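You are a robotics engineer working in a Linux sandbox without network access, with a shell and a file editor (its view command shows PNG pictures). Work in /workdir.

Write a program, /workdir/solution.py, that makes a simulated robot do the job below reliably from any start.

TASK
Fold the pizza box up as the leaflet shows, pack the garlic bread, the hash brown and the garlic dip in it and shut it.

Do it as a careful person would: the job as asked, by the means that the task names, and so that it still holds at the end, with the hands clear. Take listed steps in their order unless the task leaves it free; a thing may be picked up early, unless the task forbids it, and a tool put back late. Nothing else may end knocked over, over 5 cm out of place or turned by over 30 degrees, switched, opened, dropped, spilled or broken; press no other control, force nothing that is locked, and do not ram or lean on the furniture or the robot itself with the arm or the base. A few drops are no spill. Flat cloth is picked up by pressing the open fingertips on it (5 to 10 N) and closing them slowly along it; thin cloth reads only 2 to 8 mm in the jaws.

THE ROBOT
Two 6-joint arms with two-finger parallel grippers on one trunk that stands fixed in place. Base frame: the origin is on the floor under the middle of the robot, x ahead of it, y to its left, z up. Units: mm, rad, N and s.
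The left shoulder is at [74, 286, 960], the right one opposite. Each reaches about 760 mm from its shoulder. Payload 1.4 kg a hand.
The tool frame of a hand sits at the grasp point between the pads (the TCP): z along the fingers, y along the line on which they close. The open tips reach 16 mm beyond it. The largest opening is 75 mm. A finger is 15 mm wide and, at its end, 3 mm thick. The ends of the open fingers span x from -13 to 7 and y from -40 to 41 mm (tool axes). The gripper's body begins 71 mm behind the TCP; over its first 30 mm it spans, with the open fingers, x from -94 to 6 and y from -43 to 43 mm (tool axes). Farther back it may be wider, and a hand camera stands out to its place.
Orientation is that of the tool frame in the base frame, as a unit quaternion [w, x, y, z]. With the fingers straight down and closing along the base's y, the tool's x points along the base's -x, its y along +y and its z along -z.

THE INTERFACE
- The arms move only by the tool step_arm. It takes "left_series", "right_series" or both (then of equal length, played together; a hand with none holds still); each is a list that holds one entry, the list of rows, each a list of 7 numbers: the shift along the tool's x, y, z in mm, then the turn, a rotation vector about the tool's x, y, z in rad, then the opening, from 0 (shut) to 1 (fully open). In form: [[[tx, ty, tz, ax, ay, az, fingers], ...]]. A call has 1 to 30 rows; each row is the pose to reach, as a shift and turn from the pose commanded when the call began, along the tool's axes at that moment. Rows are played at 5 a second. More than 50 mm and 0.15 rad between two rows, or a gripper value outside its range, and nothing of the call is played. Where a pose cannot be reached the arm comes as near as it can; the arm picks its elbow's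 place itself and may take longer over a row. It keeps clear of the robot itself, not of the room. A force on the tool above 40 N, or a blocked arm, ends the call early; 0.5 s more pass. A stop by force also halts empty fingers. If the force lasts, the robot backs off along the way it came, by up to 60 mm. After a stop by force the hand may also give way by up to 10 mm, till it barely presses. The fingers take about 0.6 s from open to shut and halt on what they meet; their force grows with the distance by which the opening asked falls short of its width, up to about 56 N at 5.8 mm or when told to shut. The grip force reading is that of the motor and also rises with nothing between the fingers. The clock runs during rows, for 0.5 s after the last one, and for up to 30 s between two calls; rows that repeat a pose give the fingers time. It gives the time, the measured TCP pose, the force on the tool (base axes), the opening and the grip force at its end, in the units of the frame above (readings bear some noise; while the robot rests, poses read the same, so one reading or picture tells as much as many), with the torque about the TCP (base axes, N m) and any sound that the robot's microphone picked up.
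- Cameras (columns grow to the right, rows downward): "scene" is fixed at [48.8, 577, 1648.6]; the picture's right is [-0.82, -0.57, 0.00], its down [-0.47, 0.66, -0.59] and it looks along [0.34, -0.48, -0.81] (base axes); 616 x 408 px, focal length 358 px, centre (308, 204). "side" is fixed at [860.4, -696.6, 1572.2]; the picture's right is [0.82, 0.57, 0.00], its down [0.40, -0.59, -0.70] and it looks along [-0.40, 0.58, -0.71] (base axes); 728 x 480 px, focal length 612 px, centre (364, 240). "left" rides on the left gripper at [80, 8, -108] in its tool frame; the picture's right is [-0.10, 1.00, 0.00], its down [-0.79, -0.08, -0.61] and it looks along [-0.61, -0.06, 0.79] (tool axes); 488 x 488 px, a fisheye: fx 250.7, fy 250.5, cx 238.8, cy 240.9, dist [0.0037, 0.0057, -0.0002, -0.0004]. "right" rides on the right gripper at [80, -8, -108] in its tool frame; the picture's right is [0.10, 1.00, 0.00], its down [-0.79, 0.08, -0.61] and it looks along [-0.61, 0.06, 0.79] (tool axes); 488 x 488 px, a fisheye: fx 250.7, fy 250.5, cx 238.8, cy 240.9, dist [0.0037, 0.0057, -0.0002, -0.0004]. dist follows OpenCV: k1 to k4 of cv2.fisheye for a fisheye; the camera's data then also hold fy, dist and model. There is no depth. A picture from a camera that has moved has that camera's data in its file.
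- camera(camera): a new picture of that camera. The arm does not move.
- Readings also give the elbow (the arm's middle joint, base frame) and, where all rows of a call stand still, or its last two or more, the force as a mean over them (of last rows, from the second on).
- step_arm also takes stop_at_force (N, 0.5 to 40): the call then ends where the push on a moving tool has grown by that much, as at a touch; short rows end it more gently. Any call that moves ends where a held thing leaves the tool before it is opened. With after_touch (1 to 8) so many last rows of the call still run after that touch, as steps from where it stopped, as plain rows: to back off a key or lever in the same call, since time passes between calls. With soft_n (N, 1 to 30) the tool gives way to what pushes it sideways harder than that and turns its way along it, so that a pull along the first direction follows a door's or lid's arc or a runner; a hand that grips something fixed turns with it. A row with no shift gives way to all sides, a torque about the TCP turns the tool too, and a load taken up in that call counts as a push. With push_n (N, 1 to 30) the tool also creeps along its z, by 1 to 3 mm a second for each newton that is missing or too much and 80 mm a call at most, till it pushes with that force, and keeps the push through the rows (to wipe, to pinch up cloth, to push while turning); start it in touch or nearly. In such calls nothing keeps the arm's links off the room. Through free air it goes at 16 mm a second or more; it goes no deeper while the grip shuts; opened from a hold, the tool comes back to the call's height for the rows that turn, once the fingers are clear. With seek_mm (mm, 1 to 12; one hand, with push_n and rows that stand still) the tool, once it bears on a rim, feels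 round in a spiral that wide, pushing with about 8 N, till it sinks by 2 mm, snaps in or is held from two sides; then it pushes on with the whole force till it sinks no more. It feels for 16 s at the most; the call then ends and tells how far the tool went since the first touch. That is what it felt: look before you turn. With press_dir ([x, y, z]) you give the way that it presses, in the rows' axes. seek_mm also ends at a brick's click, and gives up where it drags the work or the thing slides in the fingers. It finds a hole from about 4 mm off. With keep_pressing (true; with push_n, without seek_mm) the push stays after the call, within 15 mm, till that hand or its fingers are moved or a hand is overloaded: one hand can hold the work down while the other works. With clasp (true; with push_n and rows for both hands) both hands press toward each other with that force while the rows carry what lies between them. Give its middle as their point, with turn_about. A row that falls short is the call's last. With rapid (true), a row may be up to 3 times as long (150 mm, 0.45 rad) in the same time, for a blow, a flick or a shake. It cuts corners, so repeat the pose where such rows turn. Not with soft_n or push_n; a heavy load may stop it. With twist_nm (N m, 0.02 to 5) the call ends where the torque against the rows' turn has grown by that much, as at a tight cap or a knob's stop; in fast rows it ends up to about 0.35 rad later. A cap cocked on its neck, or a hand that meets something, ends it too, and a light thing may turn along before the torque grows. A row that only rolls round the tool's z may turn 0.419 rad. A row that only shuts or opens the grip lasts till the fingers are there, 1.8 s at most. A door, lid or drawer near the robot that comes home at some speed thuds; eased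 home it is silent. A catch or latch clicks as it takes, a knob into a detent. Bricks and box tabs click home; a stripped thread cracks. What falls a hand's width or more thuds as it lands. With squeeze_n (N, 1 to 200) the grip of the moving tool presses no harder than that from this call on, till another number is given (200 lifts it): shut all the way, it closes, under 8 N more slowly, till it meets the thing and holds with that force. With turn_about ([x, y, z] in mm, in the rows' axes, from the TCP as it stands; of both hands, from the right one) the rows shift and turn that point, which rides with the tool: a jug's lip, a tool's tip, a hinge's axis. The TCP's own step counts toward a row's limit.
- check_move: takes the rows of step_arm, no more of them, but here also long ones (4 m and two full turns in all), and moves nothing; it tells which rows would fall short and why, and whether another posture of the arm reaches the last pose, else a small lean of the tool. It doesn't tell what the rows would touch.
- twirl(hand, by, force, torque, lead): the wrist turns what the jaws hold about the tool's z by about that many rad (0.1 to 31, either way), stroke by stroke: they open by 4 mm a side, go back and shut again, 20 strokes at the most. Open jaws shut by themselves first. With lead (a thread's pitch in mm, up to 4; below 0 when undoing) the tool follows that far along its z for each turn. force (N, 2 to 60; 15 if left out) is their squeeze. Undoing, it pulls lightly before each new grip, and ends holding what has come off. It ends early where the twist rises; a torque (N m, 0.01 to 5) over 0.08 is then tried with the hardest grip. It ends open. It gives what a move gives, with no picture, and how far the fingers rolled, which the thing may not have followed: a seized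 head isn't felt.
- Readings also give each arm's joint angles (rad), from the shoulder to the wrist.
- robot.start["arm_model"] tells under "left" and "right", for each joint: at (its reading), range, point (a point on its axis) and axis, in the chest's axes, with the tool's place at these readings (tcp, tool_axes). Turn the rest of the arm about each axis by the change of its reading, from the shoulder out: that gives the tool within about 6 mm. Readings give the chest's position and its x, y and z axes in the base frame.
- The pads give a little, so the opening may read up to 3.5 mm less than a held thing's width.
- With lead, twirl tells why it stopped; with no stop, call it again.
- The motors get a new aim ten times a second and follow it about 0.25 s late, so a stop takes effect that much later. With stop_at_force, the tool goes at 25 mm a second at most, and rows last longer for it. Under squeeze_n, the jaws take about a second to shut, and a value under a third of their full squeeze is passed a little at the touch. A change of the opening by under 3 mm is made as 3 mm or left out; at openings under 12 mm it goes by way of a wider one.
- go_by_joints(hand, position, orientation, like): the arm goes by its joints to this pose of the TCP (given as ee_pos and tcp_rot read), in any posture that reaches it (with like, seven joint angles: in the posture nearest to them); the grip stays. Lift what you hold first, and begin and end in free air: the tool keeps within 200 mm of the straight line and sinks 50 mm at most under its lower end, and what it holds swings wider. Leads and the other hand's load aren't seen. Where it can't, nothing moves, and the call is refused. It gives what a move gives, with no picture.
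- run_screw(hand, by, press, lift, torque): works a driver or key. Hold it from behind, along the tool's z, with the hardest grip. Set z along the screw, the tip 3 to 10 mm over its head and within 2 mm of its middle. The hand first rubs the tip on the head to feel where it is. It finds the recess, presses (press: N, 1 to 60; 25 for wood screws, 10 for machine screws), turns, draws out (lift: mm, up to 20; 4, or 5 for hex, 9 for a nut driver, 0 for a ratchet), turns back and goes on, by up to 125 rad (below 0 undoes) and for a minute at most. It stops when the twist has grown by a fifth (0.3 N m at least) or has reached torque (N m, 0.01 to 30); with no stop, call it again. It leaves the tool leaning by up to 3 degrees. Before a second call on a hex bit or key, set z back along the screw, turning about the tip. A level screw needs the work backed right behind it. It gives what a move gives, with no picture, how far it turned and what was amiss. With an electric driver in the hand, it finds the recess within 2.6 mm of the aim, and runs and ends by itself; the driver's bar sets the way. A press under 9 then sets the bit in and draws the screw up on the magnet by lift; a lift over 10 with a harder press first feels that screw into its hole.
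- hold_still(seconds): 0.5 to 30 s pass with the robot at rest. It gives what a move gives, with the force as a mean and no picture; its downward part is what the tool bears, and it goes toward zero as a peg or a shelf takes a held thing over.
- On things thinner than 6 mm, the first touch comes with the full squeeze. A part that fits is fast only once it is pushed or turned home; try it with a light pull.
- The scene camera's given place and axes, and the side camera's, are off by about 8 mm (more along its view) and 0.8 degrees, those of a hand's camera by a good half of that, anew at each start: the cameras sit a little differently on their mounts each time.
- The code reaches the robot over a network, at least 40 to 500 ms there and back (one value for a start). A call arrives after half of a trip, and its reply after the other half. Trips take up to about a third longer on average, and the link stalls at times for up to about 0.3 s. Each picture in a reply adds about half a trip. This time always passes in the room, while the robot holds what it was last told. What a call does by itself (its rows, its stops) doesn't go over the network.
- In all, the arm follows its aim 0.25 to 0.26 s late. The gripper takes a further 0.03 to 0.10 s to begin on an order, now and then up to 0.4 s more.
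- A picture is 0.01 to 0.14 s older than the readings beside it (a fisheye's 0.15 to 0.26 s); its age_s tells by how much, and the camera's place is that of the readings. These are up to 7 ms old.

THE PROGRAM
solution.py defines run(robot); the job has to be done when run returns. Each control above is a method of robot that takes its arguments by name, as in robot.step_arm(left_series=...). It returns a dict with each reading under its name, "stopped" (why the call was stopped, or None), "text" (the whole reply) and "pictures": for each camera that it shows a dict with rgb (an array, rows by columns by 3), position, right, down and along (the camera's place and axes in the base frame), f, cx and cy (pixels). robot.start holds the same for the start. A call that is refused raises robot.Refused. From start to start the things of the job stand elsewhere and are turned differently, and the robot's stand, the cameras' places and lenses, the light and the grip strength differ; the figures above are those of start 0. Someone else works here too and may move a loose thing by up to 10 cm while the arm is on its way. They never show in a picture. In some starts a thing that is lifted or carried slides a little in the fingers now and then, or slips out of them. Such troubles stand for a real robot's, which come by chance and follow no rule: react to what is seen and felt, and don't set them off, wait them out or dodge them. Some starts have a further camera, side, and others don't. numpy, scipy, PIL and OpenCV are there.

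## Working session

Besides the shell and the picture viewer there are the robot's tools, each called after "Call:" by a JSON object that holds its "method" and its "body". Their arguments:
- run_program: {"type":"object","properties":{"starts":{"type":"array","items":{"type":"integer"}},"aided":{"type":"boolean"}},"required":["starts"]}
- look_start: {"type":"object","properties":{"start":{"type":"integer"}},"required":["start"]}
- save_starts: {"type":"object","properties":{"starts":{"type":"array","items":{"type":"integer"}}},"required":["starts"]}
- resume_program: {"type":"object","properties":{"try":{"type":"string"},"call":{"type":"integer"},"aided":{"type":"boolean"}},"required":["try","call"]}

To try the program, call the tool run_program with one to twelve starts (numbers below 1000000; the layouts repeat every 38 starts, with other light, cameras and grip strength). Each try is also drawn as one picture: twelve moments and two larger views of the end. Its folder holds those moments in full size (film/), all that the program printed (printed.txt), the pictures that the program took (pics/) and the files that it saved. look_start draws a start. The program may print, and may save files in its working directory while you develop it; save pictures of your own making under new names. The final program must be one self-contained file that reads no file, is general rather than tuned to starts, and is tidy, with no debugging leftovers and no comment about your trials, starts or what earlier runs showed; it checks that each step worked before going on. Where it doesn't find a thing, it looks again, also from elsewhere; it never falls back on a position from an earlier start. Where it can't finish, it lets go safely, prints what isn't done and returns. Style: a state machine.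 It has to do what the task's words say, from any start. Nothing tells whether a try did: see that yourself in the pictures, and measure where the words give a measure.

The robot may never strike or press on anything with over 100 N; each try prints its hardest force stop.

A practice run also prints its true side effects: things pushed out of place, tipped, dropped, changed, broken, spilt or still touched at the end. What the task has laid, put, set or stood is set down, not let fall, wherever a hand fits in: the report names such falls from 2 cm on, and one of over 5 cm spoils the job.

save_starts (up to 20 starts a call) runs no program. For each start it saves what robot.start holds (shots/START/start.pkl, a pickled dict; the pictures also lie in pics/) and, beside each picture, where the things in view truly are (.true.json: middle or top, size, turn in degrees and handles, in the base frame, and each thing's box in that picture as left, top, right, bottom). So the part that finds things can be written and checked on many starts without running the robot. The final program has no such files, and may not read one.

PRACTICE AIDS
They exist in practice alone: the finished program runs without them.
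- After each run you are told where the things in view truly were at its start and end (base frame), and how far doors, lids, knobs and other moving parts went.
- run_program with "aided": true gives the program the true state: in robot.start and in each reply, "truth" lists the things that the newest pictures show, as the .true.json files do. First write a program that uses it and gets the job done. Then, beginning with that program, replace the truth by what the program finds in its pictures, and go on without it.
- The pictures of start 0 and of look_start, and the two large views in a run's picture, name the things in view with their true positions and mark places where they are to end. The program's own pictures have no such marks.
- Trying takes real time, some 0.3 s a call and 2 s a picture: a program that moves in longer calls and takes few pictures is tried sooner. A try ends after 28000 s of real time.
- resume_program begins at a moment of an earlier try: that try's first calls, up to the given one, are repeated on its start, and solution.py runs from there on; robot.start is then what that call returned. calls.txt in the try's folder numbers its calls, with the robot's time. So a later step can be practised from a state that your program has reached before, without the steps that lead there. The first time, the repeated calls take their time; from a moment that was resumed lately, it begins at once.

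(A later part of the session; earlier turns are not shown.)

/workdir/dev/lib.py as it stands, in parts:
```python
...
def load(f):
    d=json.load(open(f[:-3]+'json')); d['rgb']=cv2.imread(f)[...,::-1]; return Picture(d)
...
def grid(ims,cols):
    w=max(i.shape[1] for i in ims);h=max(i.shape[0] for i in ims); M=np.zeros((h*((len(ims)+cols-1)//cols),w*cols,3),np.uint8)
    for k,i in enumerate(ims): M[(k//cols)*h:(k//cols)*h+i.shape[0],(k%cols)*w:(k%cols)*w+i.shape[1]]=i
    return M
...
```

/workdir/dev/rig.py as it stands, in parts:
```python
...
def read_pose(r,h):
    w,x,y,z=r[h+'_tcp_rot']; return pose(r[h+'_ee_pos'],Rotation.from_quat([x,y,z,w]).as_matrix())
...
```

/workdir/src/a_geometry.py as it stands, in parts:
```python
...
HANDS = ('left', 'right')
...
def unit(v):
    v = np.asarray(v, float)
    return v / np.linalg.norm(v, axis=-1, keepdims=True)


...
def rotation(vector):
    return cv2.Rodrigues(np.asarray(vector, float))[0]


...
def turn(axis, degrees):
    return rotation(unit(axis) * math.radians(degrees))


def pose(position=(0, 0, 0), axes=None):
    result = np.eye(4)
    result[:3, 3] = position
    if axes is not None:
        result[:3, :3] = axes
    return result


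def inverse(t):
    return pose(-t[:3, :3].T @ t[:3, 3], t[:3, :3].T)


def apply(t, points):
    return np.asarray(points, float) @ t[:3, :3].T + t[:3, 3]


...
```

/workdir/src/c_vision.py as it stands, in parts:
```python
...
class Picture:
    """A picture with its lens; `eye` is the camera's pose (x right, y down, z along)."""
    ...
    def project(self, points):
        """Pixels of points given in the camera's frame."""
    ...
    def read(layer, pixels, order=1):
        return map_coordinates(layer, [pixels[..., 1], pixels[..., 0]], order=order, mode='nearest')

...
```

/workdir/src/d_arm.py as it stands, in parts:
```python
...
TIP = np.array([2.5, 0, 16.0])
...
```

```bash
cd /workdir; cat dev/mk dev/rig.py dev/lib.py dev/last; ls runs; ls runs/010_start2 | head -30
```

```text
#!/bin/bash
cat /workdir/src/*.py /workdir/dev/rig.py "$@" > /workdir/solution.py

# ---------------- dev rig ----------------
import pickle
np.set_printoptions(suppress=True,precision=1,linewidth=200)
def read_pose(r,h):
    w,x,y,z=r[h+'_tcp_rot']; return pose(r[h+'_ee_pos'],Rotation.from_quat([x,y,z,w]).as_matrix())
def notes(r):
    return [l for l in r['text'].split('\n') if not (l.startswith('left_') or l.startswith('right_') or l.startswith('chest') or l.startswith('t:') or 'joints allow' in l)]
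class Rig:
    def __init__(s,robot):
        s.r=robot; s.last=robot.start
        s.K={h:Chain(MODEL[h],np.array([0,0,960.])) for h in HANDS}
        s.cmd={h:read_pose(s.last,h) for h in HANDS}
        s.w={h:s.last[h+'_gripper_width'] for h in HANDS}
        s.log=[]
    def q(s,h): return np.array(s.last[h+'_joint angles'])[JOINTS]
    def play(s,h,poses,widths=None,**kw):
        if widths is None: widths=[s.w[h]]*len(poses)
        for i in range(0,len(poses),30):
            back=inverse(s.cmd[h]); rows=[]
            for T,w in zip(poses[i:i+30],widths[i:i+30]):
                D=back@T; rows.append([float(v) for v in (*D[:3,3],*rotation_vector(D[:3,:3]),w/75)])
            s.last=s.r.step_arm(**{h+'_series':[rows]},**kw); s.cmd[h]=T; s.w[h]=w
            for l in notes(s.last):
                print('  >>',l[:160])
                if 'out of reach' in l or 'stopped' in l: s.cmd[h]=read_pose(s.last,h); return False
        return True
    def move(s,h,T,w=None,step=40,astep=0.14,hold=0,**kw):
        d,a=gap(s.cmd[h],T); n=max(1,math.ceil(max(d/step,a/astep)))
        poses=[blend(s.cmd[h],T,k/n) for k in range(1,n+1)]+[T]*hold
        return s.play(h,poses,None if w is None else [w]*len(poses),**kw)
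    def truth(s):
        return {t['name'].replace('pizza box ',''):t for t in s.last.get('truth',[])}
    def truebox(s):
        t=s.truth(); return pose([*t['pizza box']['centre'][:2],740],turn(Z,t['pizza box']['yaw']))
    def shot(s,c,tag=''):
        r=s.r.camera(camera=c); d=r['pictures'][c]
        s.log.append(dict(cam=c,pic=d,reply={k:v for k,v in s.last.items() if k not in('pictures',)},truth=r.get('truth'),tag=tag,cmd=dict(s.cmd)))
        return d
    def save(s): pickle.dump(s.log,open('log.pkl','wb'))
MODEL={'left': {'at': [0.79063, 0.34331, 0.0, 1.52873, 1.27392, 1.57429, 0.78749], 'range': [[-2.58309, 3.01942], [-1.53589, 2.05949], [0.0, 0.0], [0.03491, 3.05433], [-1.53589, 1.53589], [0.03491, 3.10669], [-2.05949, 2.05949]], 'point': [[60.0, 300.0, -40.9], [74.0, 285.8, 0.0], [74.0, 285.8, 0.0], [136.5, 222.6, 248.6], [313.6, 43.6, 233.2], [341.2, 15.8, 159.1], [313.4, 44.1, 123.9]], 'axis': [[0.0, 0.0, -1.0], [0.7108, 0.7033, 0.0], [0.0, 0.0, 0.0], [0.7108, 0.7033, 0.0], [0.7108, 0.7033, 0.0], [0.7033, -0.7108, -0.0043], [0.0006, -0.0054, 1.0]], 'slides': [False, False, False, False, False, False, False], 'tcp': [269.3, 44.9, -7.1], 'tool_axes': [[-1.0, 0.0033, 0.0006], [0.0033, 1.0, 0.0054], [-0.0006, 0.0054, -1.0]]}, 'right': {'at': [-0.78278, 0.41504, 0.0, 1.4303, 1.28997, 1.5776, -0.77999], 'range': [[-2.58309, 3.01942], [-1.53589, 2.05949], [0.0, 0.0], [0.03491, 3.05433], [-1.53589, 1.53589], [0.03491, 3.10669], [-2.05949, 2.05949]], 'point': [[60.0, -300.0, -40.9], [74.2, -314.1, 0.0], [74.2, -314.1, 0.0], [149.7, -389.2, 241.6], [328.4, -567.0, 232.9], [356.7, -595.2, 159.1], [328.7, -567.6, 123.6]], 'axis': [[0.0, 0.0, 1.0], [0.7053, 0.7089, 0.0], [0.0, 0.0, 0.0], [0.7053, 0.7089, 0.0], [0.7053, 0.7089, 0.0], [-0.7089, 0.7053, -0.0062], [-0.0003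, -0.0091, -1.0]], 'slides': [False, False, False, False, False, False, False], 'tcp': [284.6, -568.7, -7.4], 'tool_axes': [[-1.0, 0.0029, 0.0003], [0.0029, 1.0, -0.0091], [-0.0003, -0.0091, -1.0]]}}
import glob,json,pickle,sys,time
for f in sorted(glob.glob('/workdir/src/*.py')): exec(compile(open(f).read(),f,'exec'))
np.set_printoptions(suppress=True,precision=1,linewidth=200)
def load(f):
    d=json.load(open(f[:-3]+'json')); d['rgb']=cv2.imread(f)[...,::-1]; return Picture(d)
def overlay(pic,eye,folds,s=2,gain=1.0,extra=None):
    I=cv2.resize((255*(pic.rgb[...,::-1]/255)**(1/gain)).astype(np.uint8),None,fx=s,fy=s,interpolation=cv2.INTER_CUBIC)
    L=Lines(pic,eye,folds)
    for p,k in zip(L.pixels,L.kinds): cv2.circle(I,tuple(int(v) for v in ((p+.5)*s-.5)*8),8,[(0,0,255),(0,255,0),(255,0,0)][k],-1,cv2.LINE_AA,3)
    for c in cv2.findContours(cv2.resize(pic.usable,None,fx=s,fy=s),cv2.RETR_LIST,cv2.CHAIN_APPROX_NONE)[0]: cv2.polylines(I,[c],True,(0,255,255),1)
    return I
def grid(ims,cols):
    w=max(i.shape[1] for i in ims);h=max(i.shape[0] for i in ims); M=np.zeros((h*((len(ims)+cols-1)//cols),w*cols,3),np.uint8)
    for k,i in enumerate(ims): M[(k//cols)*h:(k//cols)*h+i.shape[0],(k%cols)*w:(k%cols)*w+i.shape[1]]=i
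    return M
def topview(pic,eye,u0,v0,w,h,s,z=3):
    u,v=np.meshgrid(np.arange(int(w*s))/s+u0,np.arange(int(h*s))/s+v0)
    q=pic.project(apply(inverse(eye),np.stack([u,v,0*u+z],-1))).astype(np.float32)
    return cv2.remap(pic.rgb[...,::-1].copy(),q[...,0],q[...,1],cv2.INTER_CUBIC),pic.sees(q)
exec(open('/workdir/dev/rig.py').read())
def true_box(truth):
    """box pose averaged over the flat panels' centres"""
    t={x['name']:x for x in truth}; b=t['pizza box']
    return pose([*b['centre'][:2],740],turn(Z,b['yaw']))
TN={'left side':'side-','right side':'side+','left front ear':'front ear-','right front ear':'front ear+','left back ear':'back ear-','right back ear':'back ear+','front wall':'front','wall top':'top','inner wall':'inner','back wall':'back','lid':'lid','lid flap':'flap','left lid wing':'wing-','right lid wing':'wing+'}
#!/bin/bash
ls -d /workdir/runs/* | sort -V | tail -${1:-1} | head -1
003_start0
004_start0
005_start0
006_start0
007_start0
008_start0
009_start2
010_start1
010_start2
calls.txt
film
film.png
log.pkl
pics
printed.txt
solution.py
```

View /workdir/start0/pics/000_scene.png

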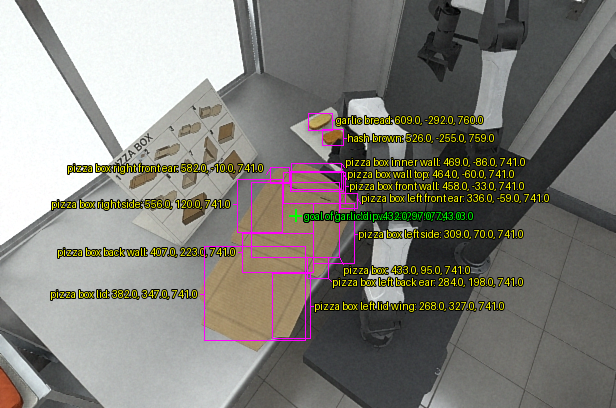

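View /workdir/start0/pics/000_side.png

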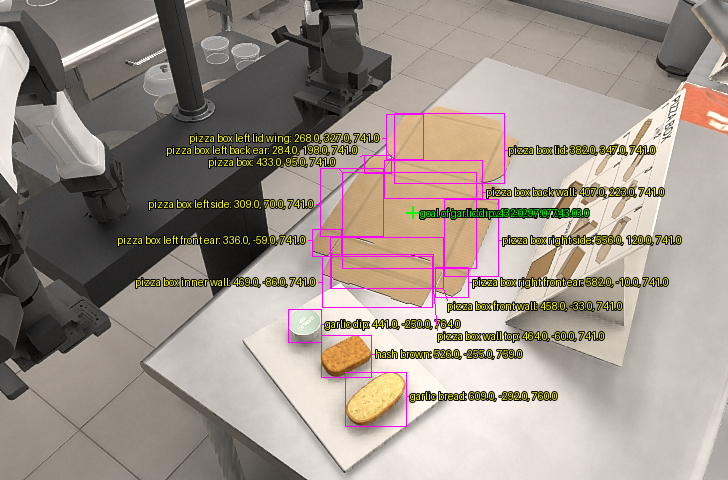

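```bash
cd /workdir; cat shots/0/pics/*scene*.true.json | python3 -c "
import json,sys
d=json.load(sys.stdin)
for t in (d if isinstance(d,list) else d.get('things',d)): print(t)
" | cut -c1-330; cat dev/e7.py dev/fitarm2.py; ls view pics | head -60
```

```text
{'name': 'pizza box', 'centre': [433.0, 95.0, 741.0], 'size': [203.0, 213.0, 3.0], 'yaw': 11.0, 'tilt': 0, 'foot_top_z': [740.0, 743.0], 'box': [251, 182, 339, 257]}
{'name': 'garlic bread', 'centre': [609.0, -292.0, 760.0], 'size': [104.0, 49.0, 21.0], 'yaw': -103.0, 'tilt': 0, 'foot_top_z': [750.0, 771.0], 'box': [308, 113, 332, 130]}
{'name': 'pizza box inside', 'top': [432.0, 97.0, 743.0], 'size': [176.0, 176.0], 'yaw': 11.0}
{'name': 'hash brown', 'centre': [526.0, -255.0, 759.0], 'size': [76.0, 48.0, 18.0], 'yaw': -113.0, 'tilt': 0, 'foot_top_z': [750.0, 768.0], 'box': [322, 129, 343, 145]}
{'name': 'garlic dip', 'centre': [441.0, -250.0, 764.0], 'size': [53.0, 53.0, 28.0], 'yaw': -95.0, 'tilt': 0, 'foot_top_z': [750.0, 778.0]}
{'name': 'pizza box left side', 'centre': [309.0, 70.0, 741.0], 'moves': 'turns', 'axis': [-0.2, 0.98, 0.0], 'pivot': [333.0, 75.0, 741.0], 'now': 0.0, 'shut_open': [90.0, 0.0], 'box': [313, 203, 354, 263]}
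{'name': 'pizza box left front ear', 'centre': [336.0, -59.0, 741.0], 'handles': [[350.0, -80.0, 741.0]], 'moves': 'turns', 'axis': [-0.98, -0.2, 0.0], 'pivot': [329.0, -31.0, 741.0], 'now': -0.0, 'shut_open': [90.0, 0.0], 'box': [340, 193, 357, 208]}
{'name': 'pizza box left back ear', 'centre': [284.0, 198.0, 741.0], 'handles': [[289.0, 220.0, 741.0]], 'moves': 'turns', 'axis': [0.98, 0.2, 0.0], 'pivot': [288.0, 172.0, 741.0], 'now': 0.0, 'shut_open': [90.0, 0.0], 'box': [307, 257, 328, 278]}
{'name': 'pizza box front wall', 'centre': [458.0, -33.0, 741.0], 'moves': 'turns', 'axis': [-0.98, -0.2, 0.0], 'pivot': [454.0, -9.0, 741.0], 'now': -0.0, 'shut_open': [90.0, 0.0], 'box': [283, 172, 345, 203]}
{'name': 'pizza box wall top', 'centre': [464.0, -60.0, 741.0], 'moves': 'turns', 'axis': [-0.98, -0.2, 0.0], 'pivot': [463.0, -56.0, 741.0], 'now': 0.0, 'shut_open': [90.0, 0.0], 'box': [290, 171, 343, 191]}
{'name': 'pizza box back wall', 'centre': [407.0, 223.0, 741.0], 'moves': 'turns', 'axis': [0.98, 0.2, 0.0], 'pivot': [411.0, 200.0, 741.0], 'now': -0.0, 'shut_open': [90.0, 0.0], 'box': [242, 233, 313, 272]}
{'name': 'pizza box inner wall', 'centre': [469.0, -86.0, 741.0], 'handles': [[472.0, -101.0, 741.0]], 'moves': 'turns', 'axis': [-0.98, -0.2, 0.0], 'pivot': [464.0, -63.0, 741.0], 'now': 0.0, 'shut_open': [90.0, 0.0], 'box': [291, 163, 341, 189]}
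{'name': 'pizza box left lid wing', 'centre': [268.0, 327.0, 741.0], 'handles': [[253.0, 335.0, 741.0]], 'moves': 'turns', 'axis': [-0.2, 0.98, 0.0], 'pivot': [287.0, 327.0, 741.0], 'now': 0.0, 'shut_open': [90.0, 0.0], 'box': [272, 273, 310, 338]}
{'name': 'pizza box right side', 'centre': [556.0, 120.0, 741.0], 'moves': 'turns', 'axis': [0.2, -0.98, 0.0], 'pivot': [532.0, 115.0, 741.0], 'now': 0.0, 'shut_open': [90.0, 0.0], 'box': [237, 179, 282, 232]}
{'name': 'pizza box right front ear', 'centre': [582.0, -10.0, 741.0], 'handles': [[582.0, -33.0, 741.0]], 'moves': 'turns', 'axis': [-0.98, -0.2, 0.0], 'pivot': [577.0, 19.0, 741.0], 'now': 0.0, 'shut_open': [90.0, 0.0], 'box': [270, 167, 289, 183]}
{'name': 'pizza box lid', 'centre': [382.0, 347.0, 741.0], 'moves': 'turns', 'axis': [0.98, 0.2, 0.0], 'pivot': [402.0, 247.0, 741.0], 'now': 0.0, 'shut_open': [90.0, 0.0], 'box': [204, 246, 305, 340]}
def run(robot):
    g=Rig(robot); B=g.truebox(); rng=np.random.default_rng(int(B[0,3]))
    for h in HANDS:
        base=g.K[h].points[0]; n=0
        while n<22:
            p=apply(B,[rng.uniform(-90,40),rng.uniform(-130,250 if h=='left' else 0),rng.uniform(60,130)])
            out=unit((p-base)*[1,1,0]); side=np.cross(Z,out)
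            z=turn(side,-rng.uniform(-20,40))@turn(out,rng.uniform(-30,30))@(-Z)
            R=tool_axes(z,turn(Z,rng.uniform(-95,95))@(-out)); T=pose(p,R)
            q=g.q(h); ok=True
            for k in np.linspace(0.1,1,10):
                q,e=g.K[h].solve(blend(g.cmd[h],T,k),q); ok&=e<0.5 and q[2]>0.5 and abs(q[3])<1.45 and abs(q[5])<1.95
            if not ok: continue
            n+=1
            g.move(h,T,w=(75 if n%2 else 0),hold=3); g.shot(h)
        g.move(h,pose([300,450 if h=='left' else -450,950],tool_axes(-Z,-X)))
    g.save()
exec(open('dev/lib.py').read())
data=pickle.load(open('dev/armdata.pkl','rb'))
def torques(K,q):
    T,pts,axs=K.unfold(q)
    masses=[(1,1.3,(pts[1]+pts[2])/2),(2,1.0,(pts[2]+pts[3])/2),(3,0.45,(pts[3]+pts[4])/2),(4,0.4,pts[5]),(5,0.7,apply(T,[-42,0,-95]))]
    return np.array([sum(np.cross(c-pts[j],-Z*m*9.81/1000)@axs[j] for k,m,c in masses if k>=j) for j in range(6)])
for key,D in data.items():
    K=Chain(MODEL[key[1]],np.array([0,0,960.])); D=[d for d in D if d['n']>70 and d['share']>0.6]
    tau=np.array([torques(K,d['q']) for d in D])
    def res(x,mode,raw=False):
        out=[]
        for d,t in zip(D,tau):
            dq=np.radians(x[6:12]+(x[12:18]*t if mode>=1 else 0)+(x[18:24]*np.tanh(t/0.05) if mode>=2 else 0))
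            T=K.forward(d['q']+dq)@inverse(K.forward(d['q']))@d['T']
            eye=T@d['M']@pose(x[:3],rotation(np.radians(x[3:6])))
            Bi=inverse(d['B']); a=Bi@eye; b=Bi@d['eye']
            e=np.r_[b[:3,3]-a[:3,3],np.degrees(rotation_vector(b[:3,:3]@a[:3,:3].T))]
            if raw:
                tip=apply(inverse(d['M']),TIP); out.append(np.r_[apply(b,tip)-apply(a,tip),e[3:]])
            else: out.append(np.linalg.solve(np.linalg.cholesky(d['cov']+np.diag([.3,.3,.3,.1,.1,.1])**2),e))
        if raw: return np.array(out)
        return np.r_[np.ravel(out),x[:3]/3,x[3:6]/.5,x[6:12]/3,x[12:18]/3,x[18:24]/2]
    print(key,len(D),'raw tip err mean',res(np.zeros(24),0,True).mean(0),'sd',res(np.zeros(24),0,True).std(0))
    for mode in (0,1,2):
        r=least_squares(res,np.zeros(24),args=(mode,),loss='soft_l1'); x=r.x
        np.set_printoptions(precision=2)
        print(mode,'cost %.0f'%r.cost,'rms',res(x,mode,True).std(0),'\n   mount',x[:6],'off',x[6:12],'c',x[12:18],'b',x[18:] if mode==2 else '')
    print('   track err',np.array([d['T'][:3,3]-d['cmd'][:3,3] for d in D]).std(0))
pics:

view:
a.png
b.png
m_scene0.png
m_scene1.png
m_scene2.png
m_side0.png
m_side1.png
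m_side2.png
mosaic.png
```

```bash
cd /workdir; cat dev/mont.py; ls runs/010_start2/pics | head -8; python3 - <<'E'
exec(open('dev/lib.py').read())
ims=[]
for run in ['010_start1','010_start2']:
    L=pickle.load(open(f'runs/{run}/log.pkl','rb'))
    for k in (2,3,26,27):
        d=L[k]; I=np.asarray(d['pic']['rgb'])[...,::-1]
        I=(255*(I/255.)**0.6).astype(np.uint8)
        ims.append(cv2.resize(I[170:400,110:370],None,fx=1.6,fy=1.6,interpolation=cv2.INTER_CUBIC))
cv2.imwrite('view/a.png',grid(ims,4))
E
```

```text
import sys,glob
from PIL import Image, ImageDraw
def mont(files,out,cols=3,scale=1.0,gain=1.0,crop=None):
    ims=[Image.open(f).convert('RGB') for f in files]
    if crop: ims=[i.crop(crop) for i in ims]
    if gain!=1: ims=[i.point(lambda v:int(255*(v/255)**(1/gain))) for i in ims]
    ims=[i.resize((int(i.width*scale),int(i.height*scale)),Image.LANCZOS) for i in ims]
    w=max(i.width for i in ims);h=max(i.height for i in ims)
    M=Image.new('RGB',(w*min(cols,len(ims)),h*((len(ims)+cols-1)//cols)))
    for k,(i,f) in enumerate(zip(ims,files)):
        ImageDraw.Draw(i).text((3,3),f.split('/')[-1],fill='red'); M.paste(i,((k%cols)*w,(k//cols)*h))
    M.save(out)
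if __name__=='__main__':
    import argparse
    a=argparse.ArgumentParser(); a.add_argument('files',nargs='+'); a.add_argument('-o',default='view/a.png'); a.add_argument('-c',type=int,default=3); a.add_argument('-s',type=float,default=1); a.add_argument('-g',type=float,default=1); a.add_argument('--crop',type=int,nargs=4)
    a=a.parse_args(); mont(a.files,a.o,a.c,a.s,a.g,a.crop)
000_left.json
000_left.png
000_right.json
000_right.png
000_scene.json
000_scene.png
000_side.json
000_side.png
```

View /workdir/view/a.png

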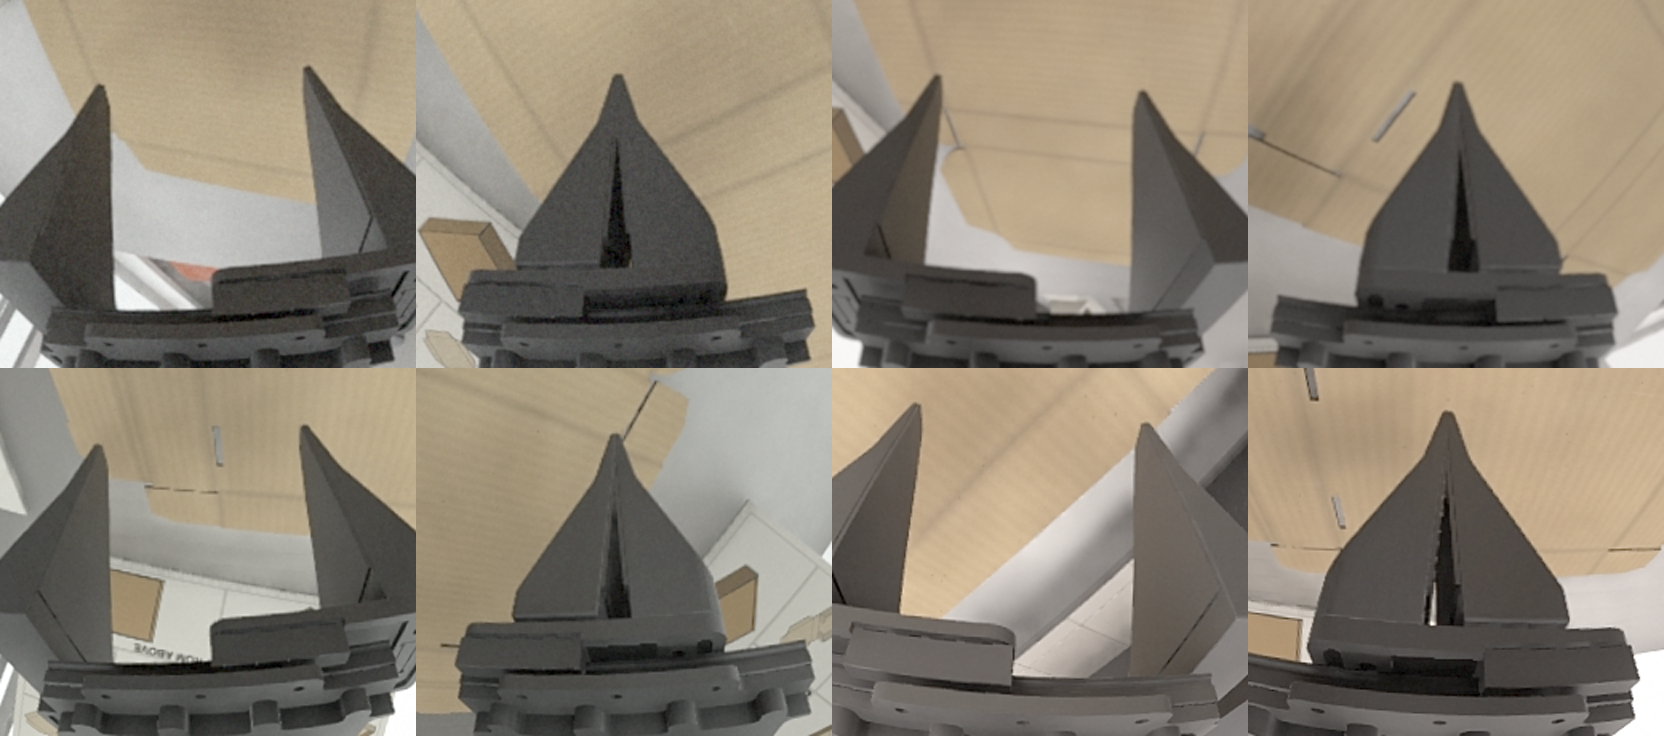

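```bash
cd /workdir; python3 - <<'E'
exec(open('dev/lib.py').read())
# mean finger picture, rectified on to the plane x=6 of the tool, aligned per start by the apex
st=pickle.load(open('shots/0/start.pkl','rb'))
print(st.keys()); print({k:v for k,v in st['pictures']['left'].items() if k!='rgb'})
ims=[]
for run in ['010_start1','010_start2']:
    L=pickle.load(open(f'runs/{run}/log.pkl','rb'))
    for h in HANDS:
        D=[d for d in L if d['cam']==h]
        for par in (0,1):
            P=[Picture(d['pic']) for d in D[par::2]]
            M=inverse(read_pose(D[par]['reply'],h))@P[0].eye
            P[0].rgb=np.median([p.rgb for p in P],0)
            y,z=np.meshgrid(np.arange(-70,70,1/3),np.arange(30,-60,-1/3))
            q=P[0].project(apply(inverse(M),np.stack([0*y+6,y,z],-1))).astype(np.float32)
            I=cv2.remap(P[0].rgb[...,::-1].copy(),q[...,0],q[...,1],cv2.INTER_CUBIC)
            I=(255*(I.clip(0,255)/255.)**0.6).astype(np.uint8)
            I[::30,::3]=(0,0,255); I[::3,::30]=(0,0,255)
            ims.append(I)
        print(h,M.round(3).tolist(), D[0]['reply'][h+'_gripper_width'],D[1]['reply'][h+'_gripper_width'])
cv2.imwrite('view/a.png',grid(ims,4))
E
```

```text
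dict_keys(['stopped', 'text', 't', 'left_ee_pos', 'left_tcp_rot', 'left_force', 'left_moment', 'left_gripper_width', 'left_gripper_force', 'left_joint angles', 'left_elbow', 'right_ee_pos', 'right_tcp_rot', 'right_force', 'right_moment', 'right_gripper_width', 'right_gripper_force', 'right_joint angles', 'right_elbow', 'chest position', 'chest axes', 'pictures', 'arm_model'])
{'position': array([ 189.3,   51.5, 1059.6]), 'right': array([0.1, 1. , 0. ]), 'down': array([ 0.8, -0.1,  0.6]), 'along': array([ 0.6, -0.1, -0.8]), 'f': 250.7, 'cx': 238.8, 'cy': 240.9, 'fy': 250.5, 'dist': array([ 0.,  0., -0., -0.]), 'model': 'fisheye', 'age_s': 0.159}
left [[-0.097, -0.787, -0.609, 80.747], [0.995, -0.077, -0.06, 9.144], [0.001, -0.612, 0.791, -107.435], [0.0, 0.0, 0.0, 1.0]] 75.0 0.0
right [[0.097, -0.787, -0.609, 80.121], [0.995, 0.076, 0.06, -6.887], [-0.001, -0.612, 0.791, -107.488], [0.0, 0.0, 0.0, 1.0]] 75.0 0.0
left [[-0.099, -0.787, -0.609, 81.178], [0.995, -0.079, -0.061, 9.045], [-0.0, -0.612, 0.791, -107.019], [0.0, 0.0, 0.0, 1.0]] 74.9 0.0
right [[0.098, -0.787, -0.608, 78.853], [0.995, 0.077, 0.061, -7.93], [-0.001, -0.612, 0.791, -107.505], [0.0, 0.0, 0.0, 1.0]] 74.9 0.0
```

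View /workdir/view/a.png

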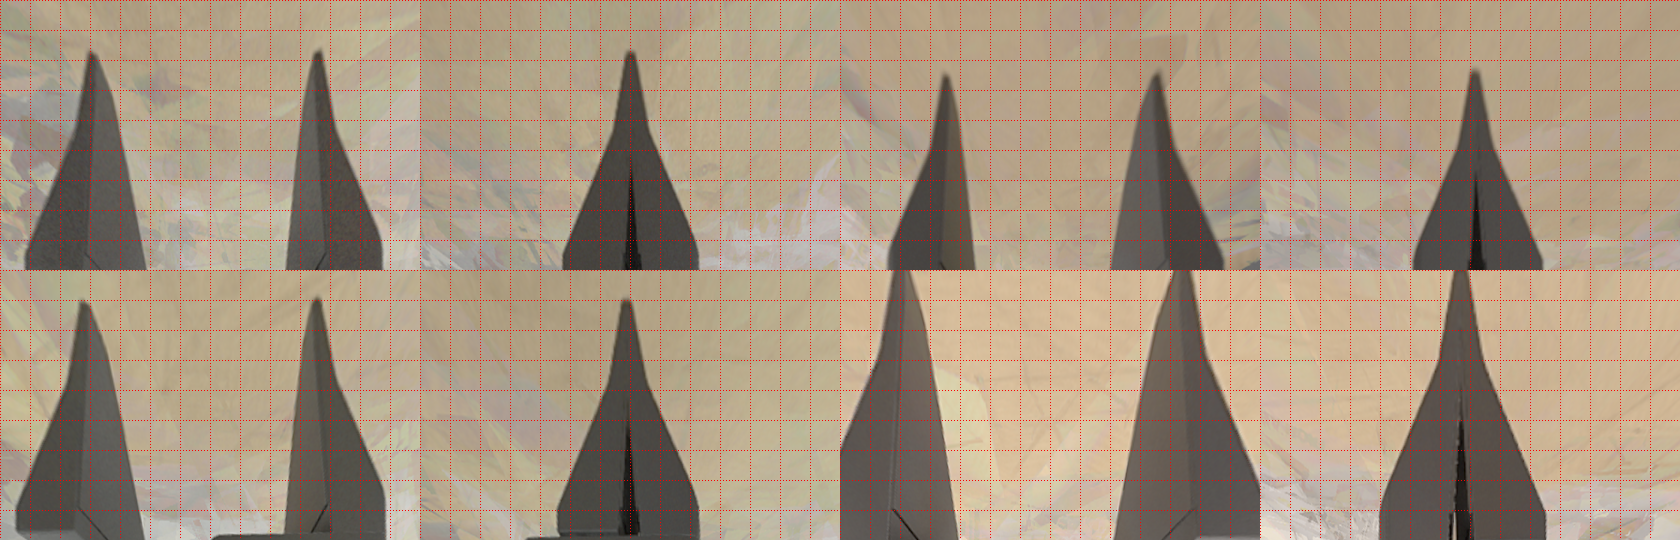

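```bash
cd /workdir; cat > dev/fing.py <<'E'
exec(open('dev/lib.py').read())
def finger_marks(width,S):
    t0,t1,t2,z1,b0,b1,zb,b2=S
    P=[];D=[];O=[];Wt=[]
    for s in (-1,1):
        def add(a,b,out,n,w=1):
            a=np.array(a,float)*[1,s,1]+[0,s*width/2,0]; b=np.array(b,float)*[1,s,1]+[0,s*width/2,0]
            for k in range(n): P.append(a+(b-a)*(k+1)/(n+1)); D.append(unit(b-a)); O.append(np.array(out,float)*[1,s,1]); Wt.append(w)
        add((6,t0,16),(6,t1,z1),Y,8); add((6,t1,z1),(6,t2,-50),Y,10)
        add((6,0,16),(6,t0,16),Z,1,4)
        if width>30:
            add((b0,0,16),(b1,0,zb),-Y,6); add((b1,0,zb),(b2,0,-30),-Y,8)
    return map(np.array,(P,D,O,Wt))
def fit_mount(pic,M0,width,S,ret=False):
    P,D,O,Wt=finger_marks(width,S)
    def pix(x,P): return pic.project(apply(inverse(pose(M0[:3,3]+x[:3],M0[:3,:3]@rotation(np.radians(x[3:])))),P))
    x=np.zeros(6); scale=np.array([4,4,4,.5,.5,.5])
    def normals(x):
        p=pix(x,P); n=unit(pix(x,P+D)-p)[:,::-1]*[1,-1]; return p,n*np.sign((n*(pix(x,P+O)-p)).sum(1))[:,None]
    def prof(p,n,reach):
        sh=np.arange(-reach-1,reach+1.01,.25); l=pic.read(pic.grey,p[:,None]+sh[None,:,None]*n[:,None]); return (l[:,8:]-l[:,:-8]),sh[4:-4]
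    pic.grey=gaussian_filter(pic.rgb.mean(2),0.6)
    p,n=normals(x)
    # coarse: camera shifts
    g=np.stack(np.meshgrid(*[np.arange(-14,14.1,1.)]*3),-1).reshape(-1,3)
    sl=np.array([((pix(np.r_[e,0,0,0],P)-p)*n).sum(1) for e in np.eye(3)])
    # 2-D safe: evaluate directly
    best=None
    gy,gx=np.gradient(gaussian_filter(pic.light,1.0))
    g=np.stack(np.meshgrid(np.arange(-14,14.1,1.),np.arange(-14,14.1,1.),np.arange(-14,14.1,2.)),-1).reshape(-1,3)
    q=pic.project(apply(inverse(M0),P)[None]-g[:,None]); i=np.rint(q).astype(int)
    v=np.clip(gx[i[...,1],i[...,0]]*n[:,0]+gy[i[...,1],i[...,0]]*n[:,1],0,0.15)@Wt
    x[:3]=M0[:3,:3]@g[v.argmax()]
    for reach in (3,2,1.5):
        p,n=normals(x); val,sh=prof(p,n,reach); b=val.argmax(1); w=np.maximum(val-0.6*val.max(1,keepdims=True),0)+1e-9
        f=p+((w*sh).sum(1)/w.sum(1))[:,None]*n; wt=np.sqrt(Wt)*(val.max(1)>8)
        r=least_squares(lambda x:np.r_[((pix(x,P)-f)*n).sum(1)*wt/0.4,x/scale],x,loss='soft_l1'); x=r.x
    e=((pix(x,P)-f)*n).sum(1)
    return x,e,(f,n,wt),pix
if __name__=='__main__':
    items=[]
    for k in range(38):
        st=pickle.load(open(f'shots/{k}/start.pkl','rb'))
        for h in HANDS:
            pic=Picture(st['pictures'][h]); items.append((f'{k}{h}',pic,inverse(read_pose(st,h))@pic.eye,st[h+'_gripper_width']))
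    for run in ['010_start1','010_start2']:
        L=pickle.load(open(f'runs/{run}/log.pkl','rb'))
        for h in HANDS:
            for d in [d for d in L if d['cam']==h][:6]:
                pic=Picture(d['pic']); items.append((run+h,pic,inverse(read_pose(d['reply'],h))@pic.eye,d['reply'][h+'_gripper_width']))
    S=np.array([2,6,22,-11,2,-16,0,-46.])
    np.set_printoptions(precision=2)
    for it in range(4):
        R=[fit_mount(p,M,w,S) for _,p,M,w in items]
        good=[i for i,r in enumerate(R) if np.mean(np.abs(r[1])<1.2)>0.7]
        def res(S):
            out=[]
            for i in good:
                x,e,(f,n,wt),pix=R[i]; P=list(finger_marks(items[i][3],S))[0]
                J=np.array([((pix(x+.01*d,P)-pix(x,P))*n).sum(1)*wt/.004 for d in np.eye(6)]).T; r=((pix(x,P)-f)*n).sum(1)*wt/.4
                sc=np.array([4,4,4,.5,.5,.5]); A=np.vstack([J,np.diag(1/sc)]); b=np.r_[r,x/sc]; out.append(b-A@np.linalg.lstsq(A,b,rcond=None)[0])
            return np.concatenate(out)
        free=[0,1,2,4,5,7]
        def ex(y): T=S.copy(); T[free]=y; return T
        S=ex(least_squares(lambda y:res(ex(y)),S[free],loss='soft_l1',max_nfev=6).x)
        X_=np.array([R[i][0] for i in good if i<76]); print(it,len(good),len(items),S,'mount mean',X_.mean(0),'sd',X_.std(0),'rms',np.mean([np.abs(R[i][1]).mean() for i in good]))
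    print(np.median([R[i][1] for i in good if len(R[i][1])>40],0))
    for i in range(76,len(items)):
        x=R[i][0]; M0=items[i][2]; M=pose(M0[:3,3]+x[:3],M0[:3,:3]@rotation(np.radians(x[3:])))
        print(items[i][0],items[i][3],x,apply(inverse(M),TIP),np.abs(R[i][1]).mean().round(2))
E
time python3 dev/fing.py; python3 dev/fitarm2.py | grep -A1 '^0'
```

```text
0 100 100 [  1.6    6.36  22.48 -11.    -6.16 -22.93   0.   -43.18] mount mean [-3.67  0.43 -0.26  0.76  0.1   0.14] sd [4.16 2.86 4.42 0.3  0.28 0.3 ] rms 0.4994328090733306
1 100 100 [  1.71   6.48  22.6  -11.    -9.41 -22.48   0.   -41.63] mount mean [-3.73  0.15  2.93  0.36  0.2   0.05] sd [3.99 2.82 4.18 0.33 0.3  0.27] rms 0.2262705198428541
2 100 100 [  1.7    6.48  22.58 -11.    -9.45 -22.51   0.   -41.66] mount mean [-3.53  0.08  2.94  0.3   0.2   0.05] sd [4.23 2.86 4.38 0.28 0.28 0.27] rms 0.14184878124874645
3 100 100 [  1.7    6.48  22.58 -11.    -9.45 -22.51   0.   -41.67] mount mean [-3.55  0.08  2.95  0.3   0.2   0.05] sd [4.23 2.86 4.38 0.28 0.28 0.27] rms 0.1418374572984326
[-0.05 -0.04 -0.   -0.    0.03  0.02  0.08  0.08 -0.06 -0.08 -0.07 -0.04 -0.03 -0.04 -0.   -0.    0.01  0.28  0.01  0.08  0.01  0.   -0.07 -0.11 -0.04  0.06  0.03  0.03  0.06  0.03  0.04  0.03 -0.02
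 -0.03 -0.01 -0.   -0.01  0.01  0.03  0.08  0.07 -0.06 -0.05 -0.04 -0.04 -0.04 -0.03 -0.01 -0.   -0.01  0.14  0.05  0.04 -0.03 -0.08 -0.12 -0.23 -0.11  0.05  0.07  0.06  0.08  0.06  0.04  0.07  0.  ]
010_start1left 75.0 [-0.04  1.44  2.03  0.2   0.16  0.24] [ -1.42 -11.42 144.52] 0.18
010_start1left 0.0 [ 2.99 -0.22 -0.45 -0.22  0.18  0.27] [ -1.4  -11.75 147.94] 0.1
010_start1left 74.8 [ 1.48 -0.52  1.51  0.09  0.29  0.22] [ -1.51 -11.45 144.56] 0.14
010_start1left 0.0 [ 3.46 -0.3  -0.62 -0.18  0.19  0.26] [ -1.41 -11.79 147.58] 0.1
010_start1left 75.0 [1.1  1.53 0.77 0.27 0.22 0.31] [ -1.49 -11.46 144.54] 0.13
010_start1left 0.0 [ 2.71  0.59 -1.04 -0.1   0.18  0.22] [ -1.41 -11.71 147.76] 0.1
010_start1right 75.0 [ 4.   -2.2   0.83  0.7   0.51  0.39] [  0.86  -8.82 146.65] 0.15
010_start1right 0.0 [ 6.   -2.88 -1.71  0.4   0.24  0.41] [  0.81  -9.11 150.6 ] 0.09
010_start1right 74.8 [ 3.07 -3.73  0.83  0.76  0.72  0.07] [  1.03  -8.65 146.55] 0.2
010_start1right 0.0 [ 6.49 -2.43 -1.34  0.39  0.27  0.47] [  0.82  -9.08 150.34] 0.09
010_start1right 74.8 [ 3.88 -2.32  1.14  0.68  0.43  0.27] [  0.9   -8.78 146.52] 0.14
010_start1right 0.0 [ 6.67 -2.16 -1.71  0.45  0.27  0.48] [  0.79  -9.07 150.15] 0.07
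010_start2left 74.9 [-2.71  1.89 -2.25  0.51  0.43  0.55] [ -2.47 -14.73 145.25] 0.15
010_start2left 0.0 [-0.56 -0.15 -4.2   0.22  0.46  0.43] [ -2.39 -15.05 148.77] 0.07
010_start2left 74.9 [-2.65  0.78 -2.36  0.49  0.68  0.53] [ -2.46 -14.75 145.33] 0.14
010_start2left 0.0 [ 0.86  2.56 -4.01  0.31  0.58  0.34] [ -2.46 -15.03 148.52] 0.11
010_start2left 74.9 [-2.33  1.71 -2.18  0.65  0.62  0.49] [ -2.38 -14.62 145.21] 0.18
010_start2left 0.0 [-1.2   0.65 -4.04  0.27  0.51  0.36] [ -2.37 -14.92 147.66] 0.07
010_start2right 74.9 [-14.59   2.88   9.06  -0.17   0.27  -0.1 ] [ -2.31 -20.   128.76] 0.12
010_start2right 0.0 [-10.18   3.81   5.77  -0.51  -0.01  -0.09] [ -2.46 -20.78 133.49] 0.08
010_start2right 74.9 [-14.87   2.58   9.25  -0.1    0.23  -0.06] [ -2.32 -19.99 128.74] 0.13
010_start2right 0.0 [-10.58   2.98   5.96  -0.45   0.02  -0.04] [ -2.47 -20.79 133.59] 0.09
010_start2right 74.2 [-13.04   3.88   9.71  -0.22  -0.03  -0.09] [ -2.38 -20.04 128.69] 0.17
010_start2right 0.0 [-12.35   3.33   5.91  -0.42   0.05  -0.02] [ -2.51 -20.74 133.39] 0.09
0 cost 285 rms [1.68 2.83 2.03 0.38 0.28 0.22] 
   mount [-0.44 -2.87 -3.76 -0.17 -0.15 -0.19] off [-0.72  1.32 -1.74  2.32 -0.16  0.67] c [0. 0. 0. 0. 0. 0.] b 
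--
0 cost 81 rms [0.88 1.66 0.88 0.18 0.18 0.19] 
   mount [-1.1  -3.63 -5.82  0.26  0.24  0.48] off [0.52 0.14 0.01 0.5  2.4  2.11] c [0. 0. 0. 0. 0. 0.] b 
--
0 cost 385 rms [3.58 4.56 1.25 0.38 0.35 0.17] 
   mount [ 1.02 -2.25  1.28  0.16  0.43  0.26] off [-0.92  1.27 -3.36  5.43  0.01  0.65] c [0. 0. 0. 0. 0. 0.] b 
--
0 cost 132 rms [1.16 1.47 0.97 0.21 0.19 0.19] 
   mount [ 3.56  7.28 11.12 -0.5   0.15 -0.19] off [-1.35  1.1  -0.64  1.16 -1.4  -3.3 ] c [0. 0. 0. 0. 0. 0.] b 
real	1m49.020s
user	2m19.261s
sys	0m6.283s
```

```bash
cd /workdir; sed -i 's/s\*width\/2,0\]/s*width\/2*1.031,0]/g; s/S=np.array(\[2,6,22,-11,2,-16,0,-46.\])/S=np.array([1.7,6.5,22.8,-11,-9.4,-22.5,0,-42.])/; s/for it in range(4)/for it in range(2)/; s/\[:6\]:/[:2]:/' dev/fing.py; time python3 dev/fing.py
```

```text
0 84 84 [  1.76   6.48  22.63 -11.   -10.04 -23.19   0.   -42.16] mount mean [-0.74  0.11 -0.45  0.    0.19  0.05] sd [4.38 3.01 4.5  0.27 0.28 0.27] rms 0.15009256912424868
1 84 84 [  1.76   6.48  22.63 -11.   -10.09 -23.17   0.   -42.18] mount mean [-1.06  0.08 -0.34  0.12  0.2   0.04] sd [4.37 2.96 4.5  0.28 0.28 0.28] rms 0.13932404529763529
[ 0.    0.    0.01 -0.01  0.01 -0.01  0.    0.    0.01 -0.    0.    0.02  0.01  0.02 -0.    0.01  0.01  0.06 -0.01  0.04  0.   -0.01 -0.06 -0.1  -0.03  0.05  0.03  0.02  0.02  0.02  0.03  0.05 -0.02
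  0.01  0.03  0.02 -0.03 -0.01 -0.03 -0.   -0.01  0.03  0.03  0.02  0.   -0.01 -0.01  0.01 -0.01 -0.02  0.03  0.02  0.02 -0.05 -0.09 -0.13 -0.21 -0.11  0.06  0.05  0.08  0.06  0.04  0.06  0.02 -0.02]
010_start1left 75.0 [ 2.56  1.6  -1.34  0.04  0.22  0.27] [ -1.5  -11.82 148.74] 0.18
010_start1left 0.0 [ 3.54 -0.16 -0.9  -0.3   0.18  0.28] [ -1.41 -11.8  148.62] 0.1
010_start1right 75.0 [ 6.76 -2.56 -2.44  0.47  0.51  0.38] [  0.91  -9.16 150.89] 0.13
010_start1right 0.0 [ 6.73 -2.97 -2.34  0.3   0.25  0.41] [  0.82  -9.17 151.53] 0.1
010_start2left 74.9 [-0.18  2.16 -5.69  0.33  0.44  0.55] [ -2.56 -15.23 149.49] 0.14
010_start2left 0.0 [-0.05 -0.08 -4.72  0.16  0.45  0.44] [ -2.41 -15.12 149.49] 0.08
010_start2right 74.9 [-12.46   2.87   5.81  -0.33   0.2   -0.11] [ -2.35 -20.69 132.57] 0.11
010_start2right 0.0 [-9.55  3.78  5.07 -0.61 -0.02 -0.11] [ -2.47 -20.93 134.4 ] 0.08
real	0m52.377s
user	1m2.898s
sys	0m3.126s
```

```bash
cd /workdir; cat dev/survey2.py | head -20; python3 - <<'E'
exec(open('dev/lib.py').read())
for k in range(38):
    T={}
    for f in glob.glob(f'shots/{k}/pics/*.true.json'):
        d=json.load(open(f))
        for t in (d if isinstance(d,list) else d.get('things',d)): T[t['name']]=t
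    b=T['pizza box']; B=pose([*b['centre'][:2],740],turn(Z,b['yaw'])); c=np.array(b['centre'][:2])
    s=f"{k:2d} box {c} yaw {b['yaw']:4.0f} dL {np.linalg.norm(c-[60,300]):.0f} dR {np.linalg.norm(c-[60,-300]):.0f}"
    for n in T:
        if 'pizza' not in n: s+=f" | {n[:9]} {T[n]['centre'][0]:.0f},{T[n]['centre'][1]:.0f},{T[n]['yaw']:.0f}"
    print(s)
E
```

```text
exec(open('dev/lib.py').read())
B=pose([373,127,740],turn(Z,-5)); out=[]
for n,(u0,w) in (('004',(-160,180)),('002',(-20,180)),('024',(-20,180))):
    f=f'runs/009_start2/pics/{n}_left.png'
    p=load(f); cv2.fillPoly(p.usable,[np.array([[240,195],[255,195],[330,310],[400,330],[488,488],[0,488],[80,350],[150,340]])],0)
    e0=inverse(B)@p.eye; p.card_warmth=card_warmth(p,e0,{})
    e1=pose([2.8,10,5.5])@about(e0[:3,3],rotation(np.radians([2.7,2.8,1.4])))@e0
    F=Fit(p,e0,{},[15,15,15,6,6,6],e0[:3,3],start=e1); print(F.change,F.count,F.share)
    s=5; I,m=topview(p,F.eye,u0,-220,w,135,s); I=I.clip(0,255).astype(np.uint8)
    for n,P in PANELS.items():
        for c in P.cuts: cv2.polylines(I,[((c-[u0,-220])*s*8).astype(np.int32)],False,(0,0,255),1,cv2.LINE_AA,3)
    for c in SLOTS: cv2.polylines(I,[((np.array(c)-[u0,-220])*s*8).astype(np.int32)],False,(0,0,255),1,cv2.LINE_AA,3)
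    out.append(I)
cv2.imwrite('view/a.png',grid(out,2))
 0 box [433.  95.] yaw   11 dL 426 dR 543 | garlic br 609,-292,-103 | hash brow 526,-255,-113 | garlic di 441,-250,-95
 1 box [341.  84.] yaw  -18 dL 354 dR 476 | garlic br 424,-404,-130 | hash brow 366,-334,-140 | garlic di 293,-290,-122 | order boa 363,-344,-134
 2 box [373. 127.] yaw   -5 dL 358 dR 529 | garlic br 394,-213,-11 | hash brow 361,-298,-21 | garlic di 359,-383,-3 | order boa 372,-296,-15
 3 box [490. 150.] yaw   30 dL 455 dR 622 | garlic br 703,-275,-115 | hash brow 629,-223,-125 | garlic di 546,-201,-107
 4 box [470.  69.] yaw  -12 dL 471 dR 552 | garlic br 458,-394,-166 | hash brow 452,-304,-176 | garlic di 417,-226,-158 | order boa 443,-311,-170
 5 box [447.  73.] yaw   -9 dL 449 dR 537 | garlic br 528,-210,17 | hash brow 538,-300,7 | garlic di 576,-376,25 | order boa 547,-293,13
 6 box [458. 164.] yaw   18 dL 421 dR 611 | garlic br 481,-169,88 | hash brow 569,-188,78 | garlic di 654,-177,96
 7 box [366. 184.] yaw   24 dL 327 dR 573 | garlic br 514,-198,-97 | hash brow 428,-171,-107 | garlic di 342,-175,-89 | order boa 431,-182,-101
 8 box [325. 158.] yaw   28 dL 301 dR 529 | garlic br 404,-220,-21 | hash brow 358,-298,-31 | garlic di 341,-382,-13 | order boa 369,-298,-25
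 9 box [438. 237.] yaw   33 dL 383 dR 657 | garlic br 419,-239,163 | hash brow 461,-159,153 | garlic di 472,-74,171
10 box [418. 232.] yaw   12 dL 364 dR 641 | garlic br 354,-188,69 | hash brow 431,-235,59 | garlic di 515,-253,77 | order boa 431,-224,65
11 box [467. 182.] yaw   -1 dL 424 dR 631 | garlic br 538,-306,-146 | hash brow 502,-223,-156 | garlic di 443,-161,-138 | order boa 496,-232,-150
12 box [423.  11.] yaw   11 dL 464 dR 478 | garlic br 531,-283,38 | hash brow 574,-363,28 | garlic di 637,-420,46
13 box [487.  83.] yaw   -1 dL 479 dR 574 | garlic br 406,-301,93 | hash brow 496,-313,83 | garlic di 579,-295,101 | order boa 491,-303,89
14 box [472. 236.] yaw  -19 dL 417 dR 676 | garlic br 550,-222,-162 | hash brow 539,-133,-172 | garlic di 499,-57,-154
15 box [411. 174.] yaw  -16 dL 373 dR 590 | garlic br 358,-179,38 | hash brow 399,-260,28 | garlic di 462,-318,46 | order boa 405,-250,34
16 box [412. 130.] yaw   -1 dL 391 dR 556 | garlic br 432,-213,-21 | hash brow 385,-290,-31 | garlic di 368,-374,-13 | order boa 396,-290,-25
17 box [364. 249.] yaw   -5 dL 308 dR 628 | garlic br 362,-241,-176 | hash brow 372,-151,174 | garlic di 353,-68,-168 | order boa 362,-156,180
18 box [489. 211.] yaw   11 dL 438 dR 667 | garlic br 421,-179,96 | hash brow 511,-186,86 | garlic di 593,-163,104 | order boa 506,-176,92
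19 box [425. 228.] yaw   -4 dL 372 dR 642 | garlic br 444,-143,80 | hash brow 529,-175,70 | garlic di 614,-175,88
20 box [421. 121.] yaw  -10 dL 403 dR 555 | garlic br 442,-304,119 | hash brow 528,-275,109 | garlic di 594,-221,127
21 box [426. 124.] yaw   30 dL 406 dR 560 | garlic br 619,-184,-25 | hash brow 567,-258,-35 | garlic di 544,-340,-17
22 box [367. 164.] yaw    0 dL 336 dR 556 | garlic br 562,-291,-123 | hash brow 496,-228,-133 | garlic di 418,-193,-115
23 box [319.  46.] yaw   13 dL 363 dR 432 | garlic br 369,-448,-178 | hash brow 382,-358,172 | garlic di 364,-275,-170 | order boa 372,-363,178
24 box [325. 222.] yaw    1 dL 276 dR 585 | garlic br 385,-100,-4 | hash brow 363,-188,-14 | garlic di 371,-273,4 | order boa 373,-184,-8
25 box [431. 259.] yaw   29 dL 373 dR 671 | garlic br 504,-70,15 | hash brow 512,-160,5 | garlic di 548,-237,23
26 box [482. 139.] yaw  -24 dL 452 dR 609 | garlic br 511,-353,-172 | hash brow 515,-262,178 | garlic di 490,-181,-164 | order boa 506,-268,-176
27 box [491. 102.] yaw   24 dL 474 dR 589 | garlic br 591,-237,-64 | hash brow 504,-262,-74 | garlic di 435,-311,-56
28 box [475. 183.] yaw  -19 dL 431 dR 637 | garlic br 474,-193,86 | hash brow 562,-216,76 | garlic di 647,-207,94
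29 box [346.  89.] yaw   28 dL 355 dR 483 | garlic br 550,-336,-100 | hash brow 465,-305,-110 | garlic di 380,-303,-92
30 box [380. 109.] yaw  -30 dL 373 dR 519 | garlic br 495,-252,-56 | hash brow 412,-289,-66 | garlic di 351,-348,-48 | order boa 422,-295,-60
31 box [441. 148.] yaw  -34 dL 410 dR 588 | garlic br 511,-385,175 | hash brow 535,-298,165 | garlic di 528,-213,-177 | order boa 524,-301,171
32 box [401. 233.] yaw   22 dL 348 dR 633 | garlic br 512,-63,17 | hash brow 523,-153,7 | garlic di 561,-229,25
33 box [445. 169.] yaw   10 dL 407 dR 607 | garlic br 441,-165,94 | hash brow 531,-175,84 | garlic di 614,-155,102 | order boa 526,-165,90
34 box [409. 217.] yaw    8 dL 359 dR 624 | garlic br 380,-212,116 | hash brow 468,-188,106 | garlic di 537,-138,124
35 box [405. 235.] yaw  -11 dL 351 dR 637 | garlic br 444,-226,-170 | hash brow 444,-136,-180 | garlic di 415,-56,-162 | order boa 435,-142,-174
36 box [475. 244.] yaw    7 dL 419 dR 684 | garlic br 599,-79,-37 | hash brow 533,-141,-47 | garlic di 494,-217,-29 | order boa 544,-143,-41
37 box [453.  68.] yaw   20 dL 456 dR 538 | garlic br 641,-404,-138 | hash brow 594,-327,-148 | garlic di 527,-274,-130 | order boa 589,-337,-142
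```

```bash
cd /workdir; python3 - <<'E'
exec(open('dev/lib.py').read())
ims=[]
for k in (3,9,14,23,25,31,36,12):
    st=pickle.load(open(f'shots/{k}/start.pkl','rb'))
    I=None
    x,y=np.meshgrid(np.arange(900,0,-2.2),np.arange(800,-650,-2.2),indexing='ij')
    out=[]
    for c in ('side',):
        pic=Picture(st['pictures'][c]); q=pic.project(apply(inverse(pic.eye),np.stack([x,y,0*x+742],-1))).astype(np.float32)
        I=cv2.remap(pic.rgb[...,::-1].copy(),q[...,0],q[...,1],cv2.INTER_LINEAR).clip(0,255).astype(np.uint8)
    for yy in (300,-300):
        for r in (500,650): cv2.circle(I,(int((800-yy)/2.2),int((900-60)/2.2)),int(r/2.2),(0,0,255) if yy>0 else (255,0,0),1)
    cv2.putText(I,str(k),(5,20),0,0.7,(0,0,255),2); ims.append(I)
cv2.imwrite('view/a.png',grid(ims,3))
E
```

```text
(no output)
```

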